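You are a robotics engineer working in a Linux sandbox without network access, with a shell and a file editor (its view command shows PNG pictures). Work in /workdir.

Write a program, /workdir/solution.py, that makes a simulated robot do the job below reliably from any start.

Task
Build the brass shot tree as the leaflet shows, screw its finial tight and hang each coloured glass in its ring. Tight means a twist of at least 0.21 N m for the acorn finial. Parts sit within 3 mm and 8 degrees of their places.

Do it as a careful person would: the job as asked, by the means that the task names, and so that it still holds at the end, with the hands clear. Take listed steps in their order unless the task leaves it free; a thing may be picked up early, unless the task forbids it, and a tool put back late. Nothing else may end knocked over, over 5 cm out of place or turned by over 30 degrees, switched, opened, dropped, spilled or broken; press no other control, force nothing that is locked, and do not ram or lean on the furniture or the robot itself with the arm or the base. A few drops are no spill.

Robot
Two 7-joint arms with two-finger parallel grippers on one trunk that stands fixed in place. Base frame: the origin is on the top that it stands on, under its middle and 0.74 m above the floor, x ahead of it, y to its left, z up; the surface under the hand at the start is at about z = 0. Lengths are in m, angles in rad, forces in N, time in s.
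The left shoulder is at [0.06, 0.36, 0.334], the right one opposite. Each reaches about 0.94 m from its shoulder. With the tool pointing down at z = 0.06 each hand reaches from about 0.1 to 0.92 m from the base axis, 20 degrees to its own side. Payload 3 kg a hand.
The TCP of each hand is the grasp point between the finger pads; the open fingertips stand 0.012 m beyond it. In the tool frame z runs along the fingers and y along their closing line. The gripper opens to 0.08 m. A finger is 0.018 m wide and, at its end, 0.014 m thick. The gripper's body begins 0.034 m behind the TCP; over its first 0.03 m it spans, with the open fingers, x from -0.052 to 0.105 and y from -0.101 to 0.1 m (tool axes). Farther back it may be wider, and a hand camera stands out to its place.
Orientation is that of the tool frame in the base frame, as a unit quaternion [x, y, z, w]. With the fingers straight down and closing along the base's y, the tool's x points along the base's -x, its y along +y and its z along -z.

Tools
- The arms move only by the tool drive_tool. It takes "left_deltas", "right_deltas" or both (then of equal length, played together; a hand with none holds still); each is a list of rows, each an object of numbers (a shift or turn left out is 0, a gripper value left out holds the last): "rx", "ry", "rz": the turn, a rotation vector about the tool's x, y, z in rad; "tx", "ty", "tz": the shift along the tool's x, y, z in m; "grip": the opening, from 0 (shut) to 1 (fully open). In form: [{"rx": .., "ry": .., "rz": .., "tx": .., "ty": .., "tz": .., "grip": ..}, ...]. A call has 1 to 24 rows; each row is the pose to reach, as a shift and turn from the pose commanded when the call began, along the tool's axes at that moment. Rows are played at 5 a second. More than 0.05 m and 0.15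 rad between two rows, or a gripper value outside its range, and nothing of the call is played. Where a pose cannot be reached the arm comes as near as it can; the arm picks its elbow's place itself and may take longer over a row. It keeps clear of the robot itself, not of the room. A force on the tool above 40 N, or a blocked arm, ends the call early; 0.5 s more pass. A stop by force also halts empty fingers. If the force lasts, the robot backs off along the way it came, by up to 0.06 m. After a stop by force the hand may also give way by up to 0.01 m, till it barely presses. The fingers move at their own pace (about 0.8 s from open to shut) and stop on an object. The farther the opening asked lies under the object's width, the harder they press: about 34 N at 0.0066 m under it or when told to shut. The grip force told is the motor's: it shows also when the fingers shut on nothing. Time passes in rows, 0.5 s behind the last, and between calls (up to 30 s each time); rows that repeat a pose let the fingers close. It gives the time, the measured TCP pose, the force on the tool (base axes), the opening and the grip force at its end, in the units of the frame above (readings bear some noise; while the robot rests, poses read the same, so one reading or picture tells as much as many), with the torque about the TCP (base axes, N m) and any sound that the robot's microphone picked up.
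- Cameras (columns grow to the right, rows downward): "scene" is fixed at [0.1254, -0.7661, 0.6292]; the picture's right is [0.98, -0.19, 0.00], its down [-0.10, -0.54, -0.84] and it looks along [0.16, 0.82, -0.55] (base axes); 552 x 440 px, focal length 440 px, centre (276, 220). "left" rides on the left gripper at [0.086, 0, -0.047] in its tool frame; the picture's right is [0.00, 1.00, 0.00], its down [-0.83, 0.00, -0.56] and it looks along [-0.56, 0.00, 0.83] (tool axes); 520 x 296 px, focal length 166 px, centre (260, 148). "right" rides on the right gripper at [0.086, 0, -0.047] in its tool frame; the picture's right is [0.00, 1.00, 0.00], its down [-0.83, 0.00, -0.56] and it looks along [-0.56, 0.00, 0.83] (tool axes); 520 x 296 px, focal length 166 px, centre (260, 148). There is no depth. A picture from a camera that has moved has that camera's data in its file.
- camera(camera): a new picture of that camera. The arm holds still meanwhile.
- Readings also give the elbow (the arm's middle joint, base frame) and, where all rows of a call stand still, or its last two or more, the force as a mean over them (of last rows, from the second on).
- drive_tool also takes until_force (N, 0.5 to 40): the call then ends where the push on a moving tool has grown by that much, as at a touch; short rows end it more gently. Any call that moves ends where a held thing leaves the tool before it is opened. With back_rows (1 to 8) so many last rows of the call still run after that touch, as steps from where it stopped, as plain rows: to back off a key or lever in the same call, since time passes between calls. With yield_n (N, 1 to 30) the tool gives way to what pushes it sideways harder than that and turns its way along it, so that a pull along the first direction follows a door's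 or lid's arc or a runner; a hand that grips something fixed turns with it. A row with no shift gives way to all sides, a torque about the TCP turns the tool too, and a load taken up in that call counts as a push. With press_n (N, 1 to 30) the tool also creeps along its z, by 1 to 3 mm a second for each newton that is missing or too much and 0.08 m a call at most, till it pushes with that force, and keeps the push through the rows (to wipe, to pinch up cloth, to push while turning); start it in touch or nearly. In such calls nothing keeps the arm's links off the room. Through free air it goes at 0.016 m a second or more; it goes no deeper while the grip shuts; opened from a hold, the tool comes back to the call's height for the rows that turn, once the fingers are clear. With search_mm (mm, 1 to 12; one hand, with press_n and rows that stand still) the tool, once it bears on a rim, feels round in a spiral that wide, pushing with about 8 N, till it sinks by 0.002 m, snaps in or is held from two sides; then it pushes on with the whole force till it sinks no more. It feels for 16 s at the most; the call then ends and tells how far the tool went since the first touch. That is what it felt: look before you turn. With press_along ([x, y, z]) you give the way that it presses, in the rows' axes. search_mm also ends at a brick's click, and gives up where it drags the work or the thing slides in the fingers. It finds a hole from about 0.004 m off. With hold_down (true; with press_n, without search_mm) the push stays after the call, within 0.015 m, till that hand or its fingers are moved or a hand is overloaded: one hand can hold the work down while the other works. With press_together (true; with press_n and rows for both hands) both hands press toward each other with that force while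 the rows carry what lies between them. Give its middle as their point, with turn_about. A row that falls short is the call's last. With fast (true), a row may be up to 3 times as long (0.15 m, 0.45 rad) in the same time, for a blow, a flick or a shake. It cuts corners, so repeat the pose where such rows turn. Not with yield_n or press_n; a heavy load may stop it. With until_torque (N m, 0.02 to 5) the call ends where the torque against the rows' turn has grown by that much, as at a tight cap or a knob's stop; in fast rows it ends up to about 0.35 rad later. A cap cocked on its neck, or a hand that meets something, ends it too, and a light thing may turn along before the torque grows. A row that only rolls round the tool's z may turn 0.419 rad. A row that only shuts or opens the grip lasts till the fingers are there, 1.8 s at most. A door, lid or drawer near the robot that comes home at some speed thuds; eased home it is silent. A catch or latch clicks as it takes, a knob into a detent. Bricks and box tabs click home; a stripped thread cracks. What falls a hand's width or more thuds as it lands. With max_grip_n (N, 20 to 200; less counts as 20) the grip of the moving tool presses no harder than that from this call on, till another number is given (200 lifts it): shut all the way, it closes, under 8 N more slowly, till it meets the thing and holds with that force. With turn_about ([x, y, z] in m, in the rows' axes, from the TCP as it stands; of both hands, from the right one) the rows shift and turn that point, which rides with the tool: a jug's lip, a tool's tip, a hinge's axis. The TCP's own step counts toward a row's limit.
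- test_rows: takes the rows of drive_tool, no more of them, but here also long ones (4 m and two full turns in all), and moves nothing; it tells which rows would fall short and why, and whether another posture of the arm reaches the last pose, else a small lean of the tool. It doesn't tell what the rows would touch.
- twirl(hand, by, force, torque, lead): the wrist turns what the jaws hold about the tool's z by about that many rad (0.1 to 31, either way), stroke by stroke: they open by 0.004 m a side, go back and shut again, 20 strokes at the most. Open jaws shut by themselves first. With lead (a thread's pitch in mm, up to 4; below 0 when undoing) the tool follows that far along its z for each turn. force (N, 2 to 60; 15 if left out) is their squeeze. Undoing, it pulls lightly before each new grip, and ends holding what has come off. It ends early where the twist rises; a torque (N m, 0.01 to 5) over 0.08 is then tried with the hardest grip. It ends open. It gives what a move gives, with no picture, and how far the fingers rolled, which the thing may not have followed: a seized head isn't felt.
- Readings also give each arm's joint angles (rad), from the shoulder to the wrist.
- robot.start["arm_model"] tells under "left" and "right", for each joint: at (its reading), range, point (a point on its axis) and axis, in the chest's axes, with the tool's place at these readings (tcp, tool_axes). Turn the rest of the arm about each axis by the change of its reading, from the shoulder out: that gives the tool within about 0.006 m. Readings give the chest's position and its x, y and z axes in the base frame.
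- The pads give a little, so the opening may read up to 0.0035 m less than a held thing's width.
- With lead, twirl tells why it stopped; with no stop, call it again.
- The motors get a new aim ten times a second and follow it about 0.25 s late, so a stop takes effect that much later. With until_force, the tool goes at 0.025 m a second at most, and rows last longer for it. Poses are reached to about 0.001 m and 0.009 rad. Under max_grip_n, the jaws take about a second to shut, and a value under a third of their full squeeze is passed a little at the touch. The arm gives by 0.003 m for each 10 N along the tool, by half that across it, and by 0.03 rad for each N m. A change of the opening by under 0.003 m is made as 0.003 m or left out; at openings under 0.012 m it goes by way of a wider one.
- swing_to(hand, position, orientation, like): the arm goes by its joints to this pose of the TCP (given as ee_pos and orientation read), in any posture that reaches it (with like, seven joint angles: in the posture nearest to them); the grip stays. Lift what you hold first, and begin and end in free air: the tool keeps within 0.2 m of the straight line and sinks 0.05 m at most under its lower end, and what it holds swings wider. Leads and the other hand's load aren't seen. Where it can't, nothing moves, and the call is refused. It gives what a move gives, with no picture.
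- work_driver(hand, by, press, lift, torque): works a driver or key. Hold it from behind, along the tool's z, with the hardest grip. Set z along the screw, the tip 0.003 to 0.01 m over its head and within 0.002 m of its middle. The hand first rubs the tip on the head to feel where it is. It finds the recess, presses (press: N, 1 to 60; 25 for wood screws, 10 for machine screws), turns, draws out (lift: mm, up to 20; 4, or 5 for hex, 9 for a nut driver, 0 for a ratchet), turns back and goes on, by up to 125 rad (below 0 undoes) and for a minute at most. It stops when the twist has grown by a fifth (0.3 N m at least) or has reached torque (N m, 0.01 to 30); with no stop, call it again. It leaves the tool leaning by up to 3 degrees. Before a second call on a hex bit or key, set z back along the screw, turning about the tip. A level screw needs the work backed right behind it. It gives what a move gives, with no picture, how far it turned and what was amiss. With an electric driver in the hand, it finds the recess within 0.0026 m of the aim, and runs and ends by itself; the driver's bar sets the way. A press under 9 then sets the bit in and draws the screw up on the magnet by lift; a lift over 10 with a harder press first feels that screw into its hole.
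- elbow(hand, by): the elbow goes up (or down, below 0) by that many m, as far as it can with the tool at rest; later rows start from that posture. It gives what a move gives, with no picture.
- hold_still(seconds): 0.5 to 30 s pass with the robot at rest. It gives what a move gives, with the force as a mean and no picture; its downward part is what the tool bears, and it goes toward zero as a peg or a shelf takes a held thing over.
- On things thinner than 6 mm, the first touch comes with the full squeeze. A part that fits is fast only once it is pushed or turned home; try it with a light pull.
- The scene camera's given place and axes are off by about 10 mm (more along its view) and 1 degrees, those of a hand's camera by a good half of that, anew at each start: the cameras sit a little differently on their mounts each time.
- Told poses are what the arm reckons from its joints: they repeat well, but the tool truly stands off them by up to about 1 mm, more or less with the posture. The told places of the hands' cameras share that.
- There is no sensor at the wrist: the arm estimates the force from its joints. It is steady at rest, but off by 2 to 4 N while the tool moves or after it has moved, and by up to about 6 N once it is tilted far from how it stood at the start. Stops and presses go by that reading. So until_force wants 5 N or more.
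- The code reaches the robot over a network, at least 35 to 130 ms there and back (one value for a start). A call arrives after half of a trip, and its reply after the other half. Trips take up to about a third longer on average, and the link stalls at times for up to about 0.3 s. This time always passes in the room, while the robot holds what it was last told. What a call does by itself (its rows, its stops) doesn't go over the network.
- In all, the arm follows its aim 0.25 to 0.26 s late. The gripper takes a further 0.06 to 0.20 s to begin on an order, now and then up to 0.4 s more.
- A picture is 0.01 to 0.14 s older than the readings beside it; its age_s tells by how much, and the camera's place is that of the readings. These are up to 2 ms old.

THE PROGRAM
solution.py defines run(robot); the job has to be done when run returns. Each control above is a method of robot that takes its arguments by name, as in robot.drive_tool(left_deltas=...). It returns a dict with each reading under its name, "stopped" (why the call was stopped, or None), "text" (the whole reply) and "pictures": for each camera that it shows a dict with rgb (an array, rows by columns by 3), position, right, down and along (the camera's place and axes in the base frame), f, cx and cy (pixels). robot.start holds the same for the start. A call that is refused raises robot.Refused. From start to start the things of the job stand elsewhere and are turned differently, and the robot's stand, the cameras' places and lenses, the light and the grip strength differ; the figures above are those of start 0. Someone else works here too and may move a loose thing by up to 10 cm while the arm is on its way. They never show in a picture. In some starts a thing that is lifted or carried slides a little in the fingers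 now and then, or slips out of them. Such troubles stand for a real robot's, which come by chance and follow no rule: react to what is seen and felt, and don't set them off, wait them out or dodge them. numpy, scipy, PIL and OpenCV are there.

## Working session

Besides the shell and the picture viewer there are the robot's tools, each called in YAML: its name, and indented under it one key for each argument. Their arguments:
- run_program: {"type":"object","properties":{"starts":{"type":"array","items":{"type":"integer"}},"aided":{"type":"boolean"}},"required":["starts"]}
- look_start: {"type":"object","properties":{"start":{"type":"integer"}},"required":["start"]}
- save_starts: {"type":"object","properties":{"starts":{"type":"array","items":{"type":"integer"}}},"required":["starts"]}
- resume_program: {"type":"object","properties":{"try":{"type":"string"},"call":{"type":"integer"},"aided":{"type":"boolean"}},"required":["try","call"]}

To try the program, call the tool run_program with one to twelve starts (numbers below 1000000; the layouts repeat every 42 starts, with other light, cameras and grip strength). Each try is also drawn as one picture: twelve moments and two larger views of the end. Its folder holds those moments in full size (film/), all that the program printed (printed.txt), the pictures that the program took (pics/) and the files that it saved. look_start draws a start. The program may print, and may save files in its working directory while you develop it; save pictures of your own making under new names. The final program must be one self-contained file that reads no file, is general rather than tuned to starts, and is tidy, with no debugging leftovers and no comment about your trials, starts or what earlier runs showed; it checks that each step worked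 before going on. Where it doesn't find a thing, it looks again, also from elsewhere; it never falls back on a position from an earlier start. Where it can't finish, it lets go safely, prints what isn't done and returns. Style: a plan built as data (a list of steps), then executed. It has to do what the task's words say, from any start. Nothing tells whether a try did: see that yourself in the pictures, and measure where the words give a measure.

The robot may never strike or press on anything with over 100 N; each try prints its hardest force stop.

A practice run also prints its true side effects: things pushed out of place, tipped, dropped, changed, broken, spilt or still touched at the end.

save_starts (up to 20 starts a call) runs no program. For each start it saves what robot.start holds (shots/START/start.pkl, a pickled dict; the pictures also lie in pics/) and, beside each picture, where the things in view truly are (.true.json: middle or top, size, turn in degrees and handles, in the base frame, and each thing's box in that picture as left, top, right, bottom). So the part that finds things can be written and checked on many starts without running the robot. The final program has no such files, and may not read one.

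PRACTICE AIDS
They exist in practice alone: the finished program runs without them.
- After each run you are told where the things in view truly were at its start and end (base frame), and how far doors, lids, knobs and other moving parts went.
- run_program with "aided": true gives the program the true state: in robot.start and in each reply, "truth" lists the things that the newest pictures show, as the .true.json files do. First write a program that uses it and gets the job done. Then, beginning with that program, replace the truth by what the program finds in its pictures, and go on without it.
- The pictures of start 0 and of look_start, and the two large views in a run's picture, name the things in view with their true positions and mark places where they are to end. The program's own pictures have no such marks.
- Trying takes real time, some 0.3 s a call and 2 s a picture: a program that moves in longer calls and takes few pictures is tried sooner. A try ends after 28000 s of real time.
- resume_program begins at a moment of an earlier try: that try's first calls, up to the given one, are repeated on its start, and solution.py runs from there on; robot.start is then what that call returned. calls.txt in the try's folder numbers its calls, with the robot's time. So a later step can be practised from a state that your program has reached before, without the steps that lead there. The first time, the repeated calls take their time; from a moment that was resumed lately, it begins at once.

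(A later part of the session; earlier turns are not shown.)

resume_program:
  try: "017_start0"
  call: 44
  aided: true

```text
start 0: the program ran to its end; ended at 224 s after 122 calls; force stops 0; side effects: none; picture: runs/019_start0/film.png
truly, at the start (base frame, m): tree stand middle [0.285, 0.044, 0.108], turned -88.0 degrees; long tree arm middle [0.319, 0.171, 0.009], turned 4.0 degrees; spacer sleeve middle [0.227, -0.261, 0.023], turned -113.0 degrees; green shooter glass middle [0.371, -0.264, 0.029], turned 120.0 degrees; green shooter glass middle [0.419, -0.045, 0.029], turned 44.0 degrees; medium tree arm middle [0.342, 0.261, 0.009], turned -4.0 degrees; spacer sleeve middle [0.131, -0.1, 0.023], turned 7.0 degrees; orange shooter glass middle [0.194, -0.185, 0.029], turned 144.0 degrees; orange shooter glass middle [0.294, -0.09, 0.029], turned 90.0 degrees; short tree arm middle [0.318, 0.366, 0.009], turned -11.0 degrees; blue shooter glass middle [0.367, -0.181, 0.029], turned 99.0 degrees; blue shooter glass middle [0.444, 0.042, 0.029], turned -43.0 degrees; acorn finial middle [0.291, -0.274, 0.012], turned -30.0 degrees; shot tree leaflet middle [0.618, -0.205, 0.133], turned -90.0 degrees; red dasher bottle middle [0.415, -0.375, 0.05], turned -90.0 degrees; small rye bottle middle [0.44, -0.465, 0.07], turned -90.0 degrees
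truly, at the end (base frame, m): tree stand middle [0.285, 0.044, 0.108], turned -88.0 degrees; long tree arm middle [0.285, 0.044, 0.067], turned 31.0 degrees; spacer sleeve middle [0.285, 0.044, 0.099], turned -106.0 degrees; green shooter glass middle [0.371, -0.264, 0.029], turned 120.0 degrees; green shooter glass middle [0.419, -0.045, 0.029], turned 44.0 degrees; medium tree arm middle [0.337, 0.235, 0.009], turned -15.0 degrees; spacer sleeve middle [0.286, 0.043, 0.145], turned 30.0 degrees; orange shooter glass middle [0.194, -0.185, 0.029], turned 144.0 degrees; orange shooter glass middle [0.294, -0.09, 0.029], turned 90.0 degrees; short tree arm middle [0.286, 0.044, 0.207], turned -53.0 degrees; blue shooter glass middle [0.367, -0.181, 0.029], turned 99.0 degrees; blue shooter glass middle [0.444, 0.042, 0.029], turned -43.0 degrees; acorn finial middle [0.292, -0.271, 0.012], turned 21.0 degrees; absinthe glass middle [0.37, 0.695, 0.053], turned -90.0 degrees; absinthe glass middle [0.37, 0.595, 0.053], turned -90.0 degrees; pewter saucer middle [0.26, 0.695, 0.007], turned -90.0 degrees
0.131, -0.1, 0.023], 7.0, 0)]
       expect [ 0.22816402 -0.26215377  0.32980186]
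       above sleeve [([0.285, 0.045, 0.251], -106.0, 1), ([0.131, -0.1, 0.023], 7.0, 0)]
       after sleeve [([0.285, 0.044, 0.099], -106.0, 0), ([0.131, -0.1, 0.023], 7.0, 0)]
choose medium arm 0.7 s
   right p[0.342 0.261 0.015] yaw -214 tilt 0 cost 1.2 out 0 q[ 1.1  0.4  0.1  1.5 -0.   1.3 -1.4] 
   right p[0.285 0.044 0.188] yaw 62 tilt -0 cost 0.7 out 0 q[ 0.7 -0.3  0.4  2.3  0.1  1.1 -0.1]
       lifted medium arm [([0.342, 0.261, 0.345], -4.0, 0)]
       expect [0.3426 0.2618 0.3447]
    [65] swing right [0.3368, 0.2283, 0.3658] F[0.4, -1.3, 2.3] g0.0 t148.1 heard: thud stopped (right hand): the held thing left the tool; the commanded pose is now the measured one
       above medium arm [([0.337, 0.235, 0.009], -15.0, 0)]
    [70] drive right [0.2851, 0.0449, 0.2286] F[0.1, -0.9, 1.1] g0.0 t155.1 stopped in row 8 (right hand): the force on the tool changed by as much as was asked; the commanded pose now lies on the row's line, as far along as the tool got
       after medium arm [([0.337, 0.235, 0.009], -15.0, 0)]
choose sleeve 0.66 s
   left p[ 0.131 -0.1    0.043] yaw -90 tilt 0 cost 1.1 out 0 q[ 1.3 -0.3  0.1  2.3  0.   1.1 -0.2] 
   left p[0.285 0.044 0.188] yaw -67 tilt -0 cost 0.7 out 0 q[ 0.9 -0.5  0.1  2.5  0.   1.1 -0.3]
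       lifted sleeve [([0.285, 0.044, 0.099], -106.0, 0), ([0.131, -0.099, 0.329], 7.0, 0)]
       expect [ 0.13060008 -0.09875743  0.3294998 ]
       above sleeve [([0.285, 0.044, 0.099], -106.0, 0), ([0.285, 0.044, 0.251], 30.0, 0)]
       after sleeve [([0.285, 0.044, 0.099], -106.0, 0), ([0.286, 0.043, 0.145], 30.0, 0)]
choose short arm 0.21 s
   right p[0.318 0.366 0.017] yaw -221 tilt 12 cost 2.8 out 0 q[ 0.8  0.9  0.9  0.9 -0.5  1.4 -1. ] 
   right p[0.285 0.044 0.204] yaw -238 tilt 12 cost 0.7 out 0 q[ 0.7 -0.3  0.3  2.4  0.4  1.  -1.3]
       lifted short arm [([0.317, 0.365, 0.343], -11.0, 1)]
       expect [0.31679531 0.36410938 0.34280214]
    [113] swing right [0.2852, 0.0447, 0.3503] F[0.3, -0.7, -0.9] g0.0276 t215.2 the left upper arm leant on something, up to 5 N
       above short arm [([0.287, 0.043, 0.237], -53.0, 0)]
    [118] drive right [0.2844, 0.0455, 0.2148] F[0.3, -0.2, 1.2] g0.0276 t221.5 stopped in row 12 (right hand): the force on the tool changed by as much as was asked; the commanded pose now lies on the row's line, as far along as the tool got
       after short arm [([0.286, 0.044, 0.207], -53.0, 2)]
MARK 122
```

```bash
cd /workdir/runs; cut -c1-220 019*/printed.txt
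```

```text
choose long arm 0.6 s
   right p[0.319 0.171 0.017] yaw 34 tilt -12 cost 1.9 out 0 q[ 1.1  0.2 -0.   1.7  0.1  1.4  0.5] 
   right p[0.285 0.044 0.188] yaw 62 tilt -12 cost 0.6 out 0 q[ 0.7 -0.2  0.3  2.2  0.   1.3 -0.1]
       lifted long arm [([0.319, 0.169, 0.342], 3.0, 0)]
       expect [0.31990733 0.16853213 0.3416996 ]
       above long arm [([0.285, 0.044, 0.237], 32.0, 0)]
    [19] drive right [0.2847, 0.0435, 0.2076] F[4.7, 0.2, -2.1] g0.0278 t86.5 stopped in row 15 (right hand): the force on the tool changed by as much as was asked; the commanded pose now lies on the row's line, as far a
    [21] drive right [0.2835, 0.0436, 0.2074] F[1.2, -0.7, 0.2] g0.0458 t87.6 heard: thud
       after long arm [([0.285, 0.044, 0.067], 31.0, 0)]
choose sleeve 0.54 s
   left p[ 0.227 -0.261  0.043] yaw -150 tilt 12 cost 4.9 out 0 q[ 0.7  0.3  0.6  1.7  0.   1.1 -1.3] 
   left p[0.285 0.044 0.188] yaw -142 tilt 12 cost 0.8 out 0 q[ 0.6 -0.5  0.3  2.5  0.4  1.2 -1.8]
       lifted sleeve [([0.228, -0.262, 0.33], -114.0, 0), ([0.131, -0.1, 0.023], 7.0, 0)]
       expect [ 0.22816402 -0.26215377  0.32980186]
       above sleeve [([0.285, 0.045, 0.251], -106.0, 1), ([0.131, -0.1, 0.023], 7.0, 0)]
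       after sleeve [([0.285, 0.044, 0.099], -106.0, 0), ([0.131, -0.1, 0.023], 7.0, 0)]
choose medium arm 0.7 s
   right p[0.342 0.261 0.015] yaw -214 tilt 0 cost 1.2 out 0 q[ 1.1  0.4  0.1  1.5 -0.   1.3 -1.4] 
   right p[0.285 0.044 0.188] yaw 62 tilt -0 cost 0.7 out 0 q[ 0.7 -0.3  0.4  2.3  0.1  1.1 -0.1]
       lifted medium arm [([0.342, 0.261, 0.345], -4.0, 0)]
       expect [0.3426 0.2618 0.3447]
    [65] swing right [0.3368, 0.2283, 0.3658] F[0.4, -1.3, 2.3] g0.0 t148.1 heard: thud stopped (right hand): the held thing left the tool; the commanded pose is now the measured one
       above medium arm [([0.337, 0.235, 0.009], -15.0, 0)]
    [70] drive right [0.2851, 0.0449, 0.2286] F[0.1, -0.9, 1.1] g0.0 t155.1 stopped in row 8 (right hand): the force on the tool changed by as much as was asked; the commanded pose now lies on the row's line, as far alon
       after medium arm [([0.337, 0.235, 0.009], -15.0, 0)]
choose sleeve 0.66 s
   left p[ 0.131 -0.1    0.043] yaw -90 tilt 0 cost 1.1 out 0 q[ 1.3 -0.3  0.1  2.3  0.   1.1 -0.2] 
   left p[0.285 0.044 0.188] yaw -67 tilt -0 cost 0.7 out 0 q[ 0.9 -0.5  0.1  2.5  0.   1.1 -0.3]
       lifted sleeve [([0.285, 0.044, 0.099], -106.0, 0), ([0.131, -0.099, 0.329], 7.0, 0)]
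       expect [ 0.13060008 -0.09875743  0.3294998 ]
       above sleeve [([0.285, 0.044, 0.099], -106.0, 0), ([0.285, 0.044, 0.251], 30.0, 0)]
       after sleeve [([0.285, 0.044, 0.099], -106.0, 0), ([0.286, 0.043, 0.145], 30.0, 0)]
choose short arm 0.21 s
   right p[0.318 0.366 0.017] yaw -221 tilt 12 cost 2.8 out 0 q[ 0.8  0.9  0.9  0.9 -0.5  1.4 -1. ] 
   right p[0.285 0.044 0.204] yaw -238 tilt 12 cost 0.7 out 0 q[ 0.7 -0.3  0.3  2.4  0.4  1.  -1.3]
       lifted short arm [([0.317, 0.365, 0.343], -11.0, 1)]
       expect [0.31679531 0.36410938 0.34280214]
    [113] swing right [0.2852, 0.0447, 0.3503] F[0.3, -0.7, -0.9] g0.0276 t215.2 the left upper arm leant on something, up to 5 N
       above short arm [([0.287, 0.043, 0.237], -53.0, 0)]
    [118] drive right [0.2844, 0.0455, 0.2148] F[0.3, -0.2, 1.2] g0.0276 t221.5 stopped in row 12 (right hand): the force on the tool changed by as much as was asked; the commanded pose now lies on the row's line, as far
       after short arm [([0.286, 0.044, 0.207], -53.0, 2)]
MARK 122
```

```bash
cd /workdir/dev; ls -la . src; cat src/a_head.py src/b_chain.py src/c_things.py
```

```text
.:
total 104
drwxr-xr-x 3 agent agent 4096 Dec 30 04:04 .
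drwxr-xr-x 8 agent agent 4096 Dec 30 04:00 ..
-rw-r--r-- 1 agent agent 3016 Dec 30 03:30 ba0.py
-rw-r--r-- 1 agent agent 2838 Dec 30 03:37 base0.py
-rw-r--r-- 1 agent agent 1236 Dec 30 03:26 e1.py
-rw-r--r-- 1 agent agent 1614 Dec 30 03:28 e2.py
-rw-r--r-- 1 agent agent 1264 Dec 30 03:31 e3.py
-rw-r--r-- 1 agent agent  917 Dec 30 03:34 e4.py
-rw-r--r-- 1 agent agent 1341 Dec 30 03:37 e5.py
-rw-r--r-- 1 agent agent 2076 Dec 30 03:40 e6.py
-rw-r--r-- 1 agent agent 1058 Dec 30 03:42 e7.py
-rw-r--r-- 1 agent agent 1704 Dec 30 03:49 e8.py
-rw-r--r-- 1 agent agent  601 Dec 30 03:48 e9.py
-rw-r--r-- 1 agent agent 3645 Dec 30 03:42 kin0.py
-rw-r--r-- 1 agent agent 1221 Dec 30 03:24 lay.py
-rwxr-xr-x 1 agent agent  110 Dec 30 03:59 mk.sh
-rw-r--r-- 1 agent agent  557 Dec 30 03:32 show.py
drwxr-xr-x 2 agent agent 4096 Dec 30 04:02 src
-rw-r--r-- 1 agent agent 1899 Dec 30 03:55 t_body.py
-rw-r--r-- 1 agent agent  402 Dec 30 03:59 t_plan.py
-rw-r--r-- 1 agent agent 2392 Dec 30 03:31 util.py
-rw-r--r-- 1 agent agent 2839 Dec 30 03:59 x1.py
-rw-r--r-- 1 agent agent 1491 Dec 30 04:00 x2.py
-rw-r--r-- 1 agent agent 1782 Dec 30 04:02 x3.py
-rw-r--r-- 1 agent agent 3531 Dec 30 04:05 x4.py
-rw-r--r-- 1 agent agent 2123 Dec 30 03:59 x_truth.py

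src:
total 52
drwxr-xr-x 2 agent agent 4096 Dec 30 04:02 .
drwxr-xr-x 3 agent agent 4096 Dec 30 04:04 ..
-rw-r--r-- 1 agent agent 2434 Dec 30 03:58 a_head.py
-rw-r--r-- 1 agent agent 4220 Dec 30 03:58 b_chain.py
-rw-r--r-- 1 agent agent 5101 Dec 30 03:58 c_things.py
-rw-r--r-- 1 agent agent 6953 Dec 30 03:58 d_plan.py
-rw-r--r-- 1 agent agent 4669 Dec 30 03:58 e_hand.py
-rw-r--r-- 1 agent agent 2136 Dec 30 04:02 g_grasp.py
-rw-r--r-- 1 agent agent 2403 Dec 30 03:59 h_job0.py
"""Builds the brass shot tree, tightens its finial and hangs the six glasses."""
from dataclasses import dataclass, field, replace
from itertools import product

import cv2
import numpy as np
from scipy import ndimage
from scipy.optimize import least_squares
from scipy.spatial import cKDTree
from scipy.spatial.transform import Rotation

HANDS = ('left', 'right')
UP = np.array([0., 0., 1.])
rad = np.radians


class Trouble(Exception):
    """A step did not go as planned."""


# ------------------------------------------------------------------ geometry

def turn(vector):
    return Rotation.from_rotvec(vector).as_matrix()


def rotvec(matrix):
    return Rotation.from_matrix(matrix).as_rotvec()


def heading(angle):
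    return np.stack([np.cos(angle), np.sin(angle), 0. * angle], -1)


def bearing(vector):
    return np.arctan2(vector[..., 1], vector[..., 0])


def unit(vector):
    return vector / np.linalg.norm(vector, axis=-1, keepdims=True)


def wrap(angle, period=2 * np.pi):
    return (angle + period / 2) % period - period / 2


def at_height(point, z):
    return np.array([point[0], point[1], z])


def apart(a, b):
    """Level distance between points."""
    return np.linalg.norm((np.asarray(a)[..., :2] - np.asarray(b)[..., :2]), axis=-1)


def tool_axes(yaw, tilt=0.):
    """Fingers down, swung by tilt about their closing line; over 0 the camera is underneath."""
    c, s, ct, st = np.cos(yaw), np.sin(yaw), np.cos(tilt), np.sin(tilt)
    return np.array([[-c * ct, -s, c * st], [-s * ct, c, s * st], [-st, 0., -ct]])


@dataclass
class Pose:
    p: np.ndarray
    R: np.ndarray = field(default_factory=lambda: np.eye(3))

    def __matmul__(self, other):
        return Pose(self.p + self.R @ other.p, self.R @ other.R)

    def inverse(self):
        return Pose(-self.R.T @ self.p, self.R.T)

    def carry(self, points):
        return points @ self.R.T + self.p

    def shifted(self, by):
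        return Pose(self.p + by, self.R)

    def at_height(self, z):
        return Pose(at_height(self.p, z), self.R)

    def toward(self, other, step, angle):
        """Poses on the straight way to another one, that one included."""
        swing = rotvec(self.R.T @ other.R)
        n = int(max(np.linalg.norm(other.p - self.p) / step, np.linalg.norm(swing) / angle)) + 1
        return [Pose(self.p + (other.p - self.p) * k / n, self.R @ turn(swing * k / n))
                for k in range(1, n + 1)]


# ---------------------------------------------------------------- kinematics

class Chain:
    """One arm's kinematics and bulk, for many postures at once."""

    REST = np.array([0., -0.2, 0., 2.2, 0., 1.2, -0.7])
    WEIGHT = np.array([0.2, 0.3, 0.6, 0.3, 0.4, 0.3, 0.08])

    def __init__(self, model, chest):
        self.at = np.array(model['at'])
        self.low, self.high = np.array(model['range']).T
        self.point = np.array(model['point']) + chest
        self.axis = unit(np.array(model['axis']))
        self.tool = Pose(np.array(model['tcp']) + chest, turn(rotvec(np.array(model['tool_axes']).T)))
        self.cross = np.array([np.cross(np.eye(3), a) for a in self.axis])
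        self.shoulder, _, upper, elbow, wrist, _, flange = self.point
        along = self.axis[4] * np.sign(self.axis[4] @ (wrist - elbow))
        head, side, z = flange - 0.107 * self.tool.R[:, 2], self.axis[5], self.tool.R[:, 2]
        bulk = [(1, (self.shoulder + upper) / 2, 0.065), (2, upper, 0.065),
                (2, elbow + 0.055 * self.axis[3], 0.062), (3, elbow - 0.055 * self.axis[3], 0.062),
                (3, wrist - 0.31 * along, 0.064), (4, wrist - 0.24 * along, 0.066),
                (4, wrist - 0.18 * along + 0.05 * side, 0.06), (4, wrist - 0.11 * along + 0.085 * side, 0.044),
                (4, wrist - 0.055 * along + 0.085 * side, 0.046), (4, wrist + 0.085 * side, 0.056),
                (4, wrist + 0.035 * side, 0.056), (5, wrist, 0.054), (5, (wrist + head) / 2, 0.054),
                (5, head, 0.052), (5, head - 0.045 * z, 0.05), (5, head + 0.04 * z, 0.048)]
        self.link, self.centre, self.radius = (np.array(column) for column in zip(*bulk))

    def links(self, q):
        R, t, frames = np.eye(3), np.zeros((len(q), 3)), []
        for angle, K, point in zip((q - self.at).T[:, :, None, None], self.cross, self.point):
            turned = R @ (np.eye(3) + np.sin(angle) * K + (1 - np.cos(angle)) * (K @ K))
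            R, t = turned, t + (R - turned) @ point
            frames.append((R, t))
        return tuple(np.stack(column, 1) for column in zip(*frames))

    def forward(self, q):
        """TCP, tool axes and Jacobian."""
        R, t = self.links(q)
        tcp = R[:, 6] @ self.tool.p + t[:, 6]
        axis = np.einsum('njab,jb->nja', R, self.axis)
        point = np.einsum('njab,jb->nja', R, self.point) + t
        jacobian = np.concatenate([np.cross(axis, tcp[:, None] - point), axis], 2)
        return tcp, R[:, 6] @ self.tool.R, jacobian.transpose(0, 2, 1)

    def balls(self, q):
        R, t = self.links(q)
        return np.einsum('njab,jb->nja', R[:, self.link], self.centre) + t[:, self.link]

    def follow(self, q, p, R, rounds=3, damping=1e-4):
        """Moves the joints as little as possible toward poses; tells which were reached."""
        for k in range(rounds + 1):
            tcp, axes, J = self.forward(q)
            error = np.concatenate([p - tcp, rotvec(R @ axes.transpose(0, 2, 1))], 1)
            if k < rounds:
                Jt = J.transpose(0, 2, 1)
                step = (Jt @ np.linalg.solve(J @ Jt + damping * np.eye(6), error[..., None]))[..., 0]
                step /= np.maximum(1, np.abs(step).max(1, keepdims=True) / 0.5)
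                q = np.clip(q + step, self.low, self.high)
        return q, np.abs(error).max(1) < 2e-3

    def seeds(self, p, R):
        """Eight postures for each pose from which to solve."""
        azimuth = bearing(p - self.shoulder)
        sense = self.axis[0, 2]
        roll = sense * wrap(azimuth - bearing(R[:, :, 1]) + np.pi / 2)
        q = np.tile(self.REST, (len(p), 8, 1))
        q[:, :, 2] = [0, 0, 0.5, -0.5, 1., -1., 0.3, -0.3]
        q[:, :, 4] = [0, 0, 0, 0, 0, 0, 1.3, -1.3]
        q[:, :, 0] = sense * azimuth[:, None] - 0.9 * q[:, :, 2]
        q[:, :, 6] = self.REST[6] + wrap(roll - self.REST[6])[:, None]
        q[:, 1, 6] = 2 * self.REST[6] - q[:, 1, 6]
        return np.clip(q, self.low + 0.1, self.high - 0.1)

    def strain(self, q):
        """How awkward postures are."""
        margin = np.minimum(q - self.low, self.high - q).min(-1)
        return (q - self.REST) ** 2 @ self.WEIGHT + 40 * np.maximum(0.22 - margin, 0) + 99 * (margin < 0.04)


# -------------------------------------------------------------------- things

REACH = {'long arm': 0.1265, 'medium arm': 0.0975, 'short arm': 0.0685}    # hub to a ring's middle
COLOURS = ('green glass', 'orange glass', 'blue glass')
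RING_OUT, RING_IN, BAR_HALF, PLATE = 0.0245, 0.0195, 0.004, 0.004
DISC_RADIUS, DISC_TOP, COLLAR_TOP, HEX_TOP, STUD_FOOT, STUD_TOP = 0.075, 0.014, 0.058, 0.198, 0.202, 0.216
HEX_CORNER, STUD_RADIUS = 0.00635, 0.0035
GLASS_STEP = 0.029                                                          # its foot hangs so far under a ring's top
PROFILES = {                                                                # (radius, height) of what is round
    'hub': [(0.014, 0.), (0.014, 0.018)],
    'sleeve': [(0.01, 0.), (0.01, 0.046)],
    'glass': [(0.0155, 0.), (0.018, 0.028), (0.022, 0.032), (0.0238, 0.058)],
    'finial': [(0.014, 0.), (0.014, 0.016), (0.008, 0.019), (0.0105, 0.024), (0.011, 0.028),
               (0.0095, 0.034), (0.006, 0.039), (0.001, 0.041)],
    'stand': [(DISC_RADIUS, 0.), (DISC_RADIUS, DISC_TOP)]}
LYING_TILT = {'finial': rad(102), 'sleeve': rad(90), 'glass': rad(86)}      # of the axis, on the table


def circle(radius, z=0., x=0., step=0.008):
    n = max(6, int(2 * np.pi * radius / step))
    return radius * heading(np.arange(n) * 2 * np.pi / n) + [x, 0., z]


def segment(a, b, step=0.008):
    return np.linspace(a, b, int(np.linalg.norm(np.subtract(b, a)) / step) + 2)


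def padded(points, radius):
    """Points as balls: rows of x, y, z and radius."""
    return np.column_stack([points, np.full(len(points), radius)])


@dataclass(eq=False)
class Thing:
    """Its frame lies in the middle of its underside, z along its axis, x along an arm's bar."""
    kind: str
    pose: Pose
    placed: bool = False

    @property
    def shape(self):
        return 'hub' if self.kind in REACH else 'glass' if self.kind in COLOURS else self.kind

    @property
    def profile(self):
        return np.array(PROFILES[self.shape])

    @property
    def height(self):
        return self.profile[-1, 1]

    @property
    def middle(self):
        return self.pose.p + self.pose.R[:, 2] * self.height / 2

    @property
    def yaw(self):
        return bearing(self.pose.R[:, 0])

    @property
    def upright(self):
        return self.pose.R[2, 2] > 0.9

    def radius_at(self, z):
        return np.interp(z, self.profile[:, 1], self.profile[:, 0])

    def skin(self):
        """Points all over it, in its own frame."""
        levels = np.linspace(0, self.height, int(self.height / 0.012) + 2)
        points = [circle(self.radius_at(z), z, step=0.01) for z in levels]
        if self.kind in REACH:
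            reach = REACH[self.kind]
            points += [circle(RING_OUT, PLATE / 2, side * reach) for side in (1, -1)]
            points += [segment([RING_OUT - reach, y, PLATE / 2], [reach - RING_OUT, y, PLATE / 2], 0.012)
                       for y in (BAR_HALF, -BAR_HALF)]
        if self.kind == 'stand':
            points += [circle(r, DISC_TOP, step=0.016) for r in (0.035, 0.055)]
            points += [circle(0.013, z) for z in (0.03, 0.045, COLLAR_TOP)]
            points += [circle(HEX_CORNER, z) for z in np.linspace(0.07, HEX_TOP, 10)]
            points += [circle(STUD_RADIUS, STUD_TOP)]
        return np.concatenate(points)

    def balls(self):
        return padded(self.pose.carry(self.skin()), 0.001)


def standing(point, yaw=0., z=0.):
    return Pose(at_height(point, z), turn(UP * yaw))


def lying(thing, point, direction):
    """A round thing on its side with its middle over a point and its top toward a bearing."""
    radius, z = thing.profile.T
    R = turn(UP * direction) @ turn([0, LYING_TILT[thing.shape], 0])
    foot = at_height(point, 0.) - R[:, 2] * thing.height / 2
    return Pose(at_height(foot, (radius * abs(R[2, 0]) - z * R[2, 2]).max()), R)


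def leaflet_balls(pose, width=0.42):
    """A leaflet leans back from its lower edge, along which its frame's y lies."""
    across, up = np.meshgrid(np.linspace(0.018 - width / 2, width / 2 - 0.018, 16), np.linspace(0, 0.29, 12))
    face = np.stack([0.5 * up + 0.017, across, 0.866 * up - 0.01], -1).reshape(-1, 3)
    return padded(pose.carry(face), 0.023)


def trunk_balls(shoulders):
    """The robot's own fixed parts: the pole with its foot and plate, and the arms' feet."""
    parts = [padded(segment([0., 0., 0.1], [-0.19, 0., 0.9], 0.02), 0.024),
             padded(np.array([[0., 0., 0.], [0., 0., 0.025], [0., 0., 0.05]]), 0.056)]
    parts += [padded(segment([-0.11, y, 0.083], [0.066, y, 0.083], 0.014), 0.017) for y in (-0.016, 0., 0.016)]
    for shoulder in shoulders:
        parts += [padded(segment(at_height(shoulder, 0.), at_height(shoulder, 0.1), 0.04), 0.085),
                  padded(segment(at_height(shoulder, 0.15), at_height(shoulder, 0.25), 0.04), 0.072),
                  padded(shoulder[None], 0.135)]
        parts += [padded(np.array([at_height(shoulder, 0.02) + [x, y, 0.] for x in (-0.1, -0.05, 0.)]), 0.065)
                  for y in (-0.04, 0.04)]
    return np.concatenate(parts)
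```

```bash
cd /workdir/dev; cat src/d_plan.py src/e_hand.py
```

```text
# ------------------------------------------------------- clearance and reach

SAFE_Z = 0.35          # the TCP swings at this height, over all that stands about
TIGHT, ROOMY = 0.005, 0.025
HAND_BOXES = [         # tool frame, lowest and highest corner
    [(-0.024, -0.104, -0.06), (0.024, 0.104, -0.034)], [(-0.033, -0.104, -0.12), (0.033, 0.104, -0.06)],
    [(-0.053, -0.022, -0.09), (0., 0.022, -0.043)], [(0.07, -0.018, -0.085), (0.107, 0.018, -0.045)],
    [(0., -0.012, -0.11), (0.09, 0.012, -0.07)], [(-0.045, -0.045, -0.17), (0.045, 0.045, -0.1)],
    [(0., 0., -0.15), (0.075, 0.08, -0.105)]]


def hand_boxes(gap):
    fingers = [[(-0.009, -gap / 2 - 0.015, -0.012), (0.009, gap / 2 + 0.015, 0.012)],
               [(-0.011, -gap / 2 - 0.027, -0.034), (0.011, gap / 2 + 0.027, -0.008)]]
    return np.array(fingers + HAND_BOXES, np.float32)


@dataclass
class Space:
    """What a hand has to keep clear of: balls, the table and the wall ahead."""
    balls: np.ndarray
    wall: float

    def around(self, points, distance):
        low, high = points.min(0) - distance, points.max(0) + distance
        centre, radius = self.balls[:, :3], self.balls[:, 3:]
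        return self.balls[((centre + radius > low) & (centre - radius < high)).all(1)].astype(np.float32)

    def hand_room(self, p, R, gap):
        """Clearance of the hand in each pose; the fingertips may come down to the table."""
        boxes = hand_boxes(gap)
        corners = np.array([c for box in boxes[1:] for c in product(*box.T)]) @ R.transpose(0, 2, 1) + p[:, None]
        room = np.minimum(corners[..., 2].min(1), self.wall - corners[..., 0].max(1)).clip(None, ROOMY)
        balls = self.around(p - 0.07 * R[:, :, 2], 0.16)
        for start in range(0, len(p) if len(balls) else 0, 256):
            chunk = slice(start, start + 256)
            local = ((balls[:, :3] - p[chunk, None]) @ R[chunk]).astype(np.float32)
            margin = balls[:, 3:] + ROOMY
            pose, ball = np.nonzero(((local + margin > boxes[:, 0].min(0)) & (local - margin < boxes[:, 1].max(0))).all(2))
            near = local[pose, ball][:, None]
            outside = np.maximum(np.maximum(boxes[:, 0] - near, near - boxes[:, 1]), 0)
            np.minimum.at(room, pose + start, np.sqrt((outside ** 2).sum(2).min(1)) - balls[ball, 3])
        return room

    def load_room(self, p, R, load):
        """Clearance of a held thing, given as points in the tool frame."""
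        points = load @ R.transpose(0, 2, 1) + p[:, None]
        balls = self.around(points.reshape(-1, 3), ROOMY)
        room = np.full(len(p), ROOMY)
        for radius in np.unique(balls[:, 3]):
            distance = cKDTree(balls[balls[:, 3] == radius, :3]).query(points, distance_upper_bound=radius + ROOMY)[0]
            room = np.minimum(room, distance.min(1) - radius)
        return room

    def arm_room(self, chain, q):
        centre, radius = chain.balls(q)[:, 1:], chain.radius[1:]
        room = np.minimum(centre[..., 2] - radius, self.wall - centre[..., 0] - radius).min(1).clip(None, ROOMY)
        for size in np.unique(self.balls[:, 3]):
            tree = cKDTree(self.balls[self.balls[:, 3] == size, :3])
            distance = tree.query(centre, distance_upper_bound=size + radius.max() + ROOMY)[0]
            room = np.minimum(room, (distance - radius).min(1) - size)
        return room


@dataclass
class Way:
    """A hand's way between the swinging height and a goal, given from the goal outward."""
    goal: Pose
    cost: float = 0.
    out: tuple = ()                # corners on the way out, as shifts from the goal
    load: np.ndarray = None        # points of a held thing, in the tool frame
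    note: object = None
    hand: object = None
    posture: np.ndarray = None     # at the entry

    def corners(self):
        poses = [self.goal] + [self.goal.shifted(shift) for shift in self.out]
        return poses + [poses[-1].at_height(max(SAFE_Z, poses[-1].p[2] + 0.01))]

    def samples(self, n=12):
        corners = np.array([pose.p for pose in self.corners()])
        length = np.r_[0, np.cumsum(np.linalg.norm(np.diff(corners, axis=0), axis=1))]
        return np.stack([np.interp(np.linspace(0, 1, n) ** 1.4 * length[-1], length, c) for c in corners.T], 1)


def crowding(room):
    return np.where(room < TIGHT, np.inf, 12 * (1 - room / ROOMY) ** 2)


def clear_ways(ways, space, gap):
    """Those ways on which the hand and its load touch nothing, with the cost of a tight squeeze added."""
    if ways:
        room = space.hand_room(np.array([w.goal.p for w in ways]), np.array([w.goal.R for w in ways]), gap)
        ways = [way for way, free in zip(ways, room) if free >= TIGHT]
    if not ways:
        return []
    p = np.array([way.samples() for way in ways])
    R = np.repeat([way.goal.R for way in ways], p.shape[1], 0)
    room = space.hand_room(p.reshape(-1, 3), R, gap).reshape(p.shape[:2]).min(1)
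    return [replace(way, cost=way.cost + cost) for way, cost in zip(ways, crowding(room)) if cost < np.inf]


def reachable_ways(ways, hand, space):
    """Those ways that the arm can follow, each with its best posture and the cost of that added."""
    if not ways:
        return []
    chain = hand.chain
    p, R = np.array([way.samples() for way in ways]), np.array([way.goal.R for way in ways])
    q = chain.seeds(p[:, 0], R).reshape(-1, 7)
    index = np.repeat(np.arange(len(ways)), len(q) // len(ways))
    cost = np.zeros(len(q))
    for k in range(p.shape[1]):
        q, reached = chain.follow(q, p[index, k], R[index], *((3, 1e-4) if k else (22, 2e-3)))
        cost = np.maximum(cost, chain.strain(q) + crowding(space.arm_room(chain, q) - 0.004))
        keep = reached & (cost < 60)
        q, index, cost = q[keep], index[keep], cost[keep]
        if not len(q):
            return []
    best = [np.where(index == i, cost, np.inf).argmin() for i in np.unique(index)]
    return [replace(ways[index[k]], cost=ways[index[k]].cost + cost[k], hand=hand, posture=q[k]) for k in best]


def load_fits(way, space):
    if way.load is None:
        return True
    p = way.samples()
    return space.load_room(p, np.repeat(way.goal.R[None], len(p), 0), way.load).min() > 0.002


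def best_ways(ways, hands, space, gap, batch=48):
    """Yields the ways that work, roughly the cheapest first; space(hand) tells what is about."""
    ways = sorted(ways, key=lambda way: way.cost)
    spaces = [space(hand) for hand in hands]
    found = []
    for start in range(0, len(ways), batch):
        for hand, about in zip(hands, spaces):
            found += reachable_ways(clear_ways(ways[start:start + batch], about, gap), hand, about)
        found.sort(key=lambda way: way.cost)
        bound = ways[start + batch].cost + 3 if start + batch < len(ways) else np.inf
        while found and found[0].cost <= bound:
            way = found.pop(0)
            if load_fits(way, spaces[hands.index(way.hand)]):
                yield way


# --------------------------------------------------------------------- hands

class Hand:
    """One arm: its readings and its moves, in the base frame."""

    def __init__(self, robot, name, readings):
        self.robot, self.name, self.readings = robot, name, readings
        self.chain = Chain(readings['arm_model'][name], np.array(readings['chest position']))
        self.mount = np.zeros(6)       # how its camera sits off its told place
        self.thing = None              # what it holds
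        self.grip = None               # and the pose of that in the tool frame

    def read(self, what):
        return np.array(self.readings[f'{self.name}_{what}'])

    @property
    def pose(self):
        return Pose(self.read('ee_pos'), Rotation.from_quat(self.read('orientation')).as_matrix())

    @property
    def gap(self):
        return float(self.read('finger_gap'))

    def call(self, control, **arguments):
        try:
            reply = getattr(self.robot, control)(**arguments)
        except self.robot.Refused as refusal:
            raise Trouble(f'{control} was refused: {refusal}') from None
        self.readings.update(reply)
        return reply

    def rows(self, poses, gap=None):
        rows = []
        for pose in poses:
            delta = self.pose.inverse() @ pose
            rows.append(dict(zip(('tx', 'ty', 'tz', 'rx', 'ry', 'rz'), map(float, (*delta.p, *rotvec(delta.R))))))
            if gap is not None:
                rows[-1]['grip'] = float(gap / 0.08)
        return {self.name + '_deltas': rows}

    def drive(self, *goals, step=0.035, gap=None, rest=0, **options):
        """Goes straight through the goals; tells whether nothing stopped it."""
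        poses = [self.pose]
        for goal in goals:
            poses += poses[-1].toward(goal, step, 0.12)
        poses = poses[1:] + poses[-1:] * rest
        for start in range(0, len(poses), 24):
            reply = self.call('drive_tool', **self.rows(poses[start:start + 24], gap), **options)
            if reply['stopped']:
                return False
            if np.linalg.norm(self.pose.p - poses[start:start + 24][-1].p) > 0.008 and 'press_n' not in options:
                raise Trouble(f'the {self.name} arm fell short')
        return True

    def move(self, *goals, **options):
        if not self.drive(*goals, **options):
            raise Trouble(f'the {self.name} hand met something')

    def feel(self, goal, force=6., step=0.003):
        """Goes slowly till the goal or a touch; tells whether it got there."""
        return self.drive(goal, step=step, until_force=force)

    def settle(self, goal):
        """Takes out what is left of a move's error."""
        for _ in range(2):
            if np.linalg.norm(self.pose.p - goal.p) > 0.0004:
                self.move(goal)

    def jaws(self, gap):
        self.call('drive_tool', **self.rows([self.pose], gap))

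    def rise(self):
        if self.pose.p[2] < SAFE_Z - 0.01:
            self.move(self.pose.at_height(SAFE_Z))

    def swing(self, pose, posture):
        self.call('swing_to', hand=self.name, position=pose.p.tolist(), like=posture.tolist(),
                  orientation=Rotation.from_matrix(pose.R).as_quat().tolist())
        if np.linalg.norm(self.pose.p - pose.p) > 0.01:
            raise Trouble(f'the {self.name} arm did not get through its swing')

    def travel(self, pose, posture):
        """Swings to a pose; where that is refused, by way of a posture between."""
        try:
            self.swing(pose, posture)
        except Trouble:
            between = (self.read('joint angles') + posture) / 2
            between[1:6] = (between[1:6] + self.chain.REST[1:6]) / 2
            p, R, _ = self.chain.forward(between[None])
            self.swing(Pose(at_height(p[0], max(p[0, 2], SAFE_Z + 0.03)), R[0]), between)
            self.swing(pose, posture)

    def can_follow(self, poses):
        return 'fall short' not in self.call('test_rows', **self.rows(poses))['text']

    def balls(self):
        """The room that the arm and hand take as they stand."""
        arm = np.column_stack([self.chain.balls(self.read('joint angles')[None])[0], self.chain.radius])
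        hand = [(0., y, z) for y in np.linspace(-0.08, 0.08, 5) for z in (-0.06, -0.095)]
        hand += [(0.088, 0., -0.065), (-0.025, 0., -0.065), (0., 0., -0.14), (0.04, 0.045, -0.13)]
        fingers = [(0., side * (self.gap / 2 + y), z) for side in (1, -1) for y, z in ((0.007, 0.), (0.013, -0.02))]
        return np.concatenate([arm, padded(self.pose.carry(np.array(hand)), 0.045),
                               padded(self.pose.carry(np.array(fingers)), 0.017)])
```

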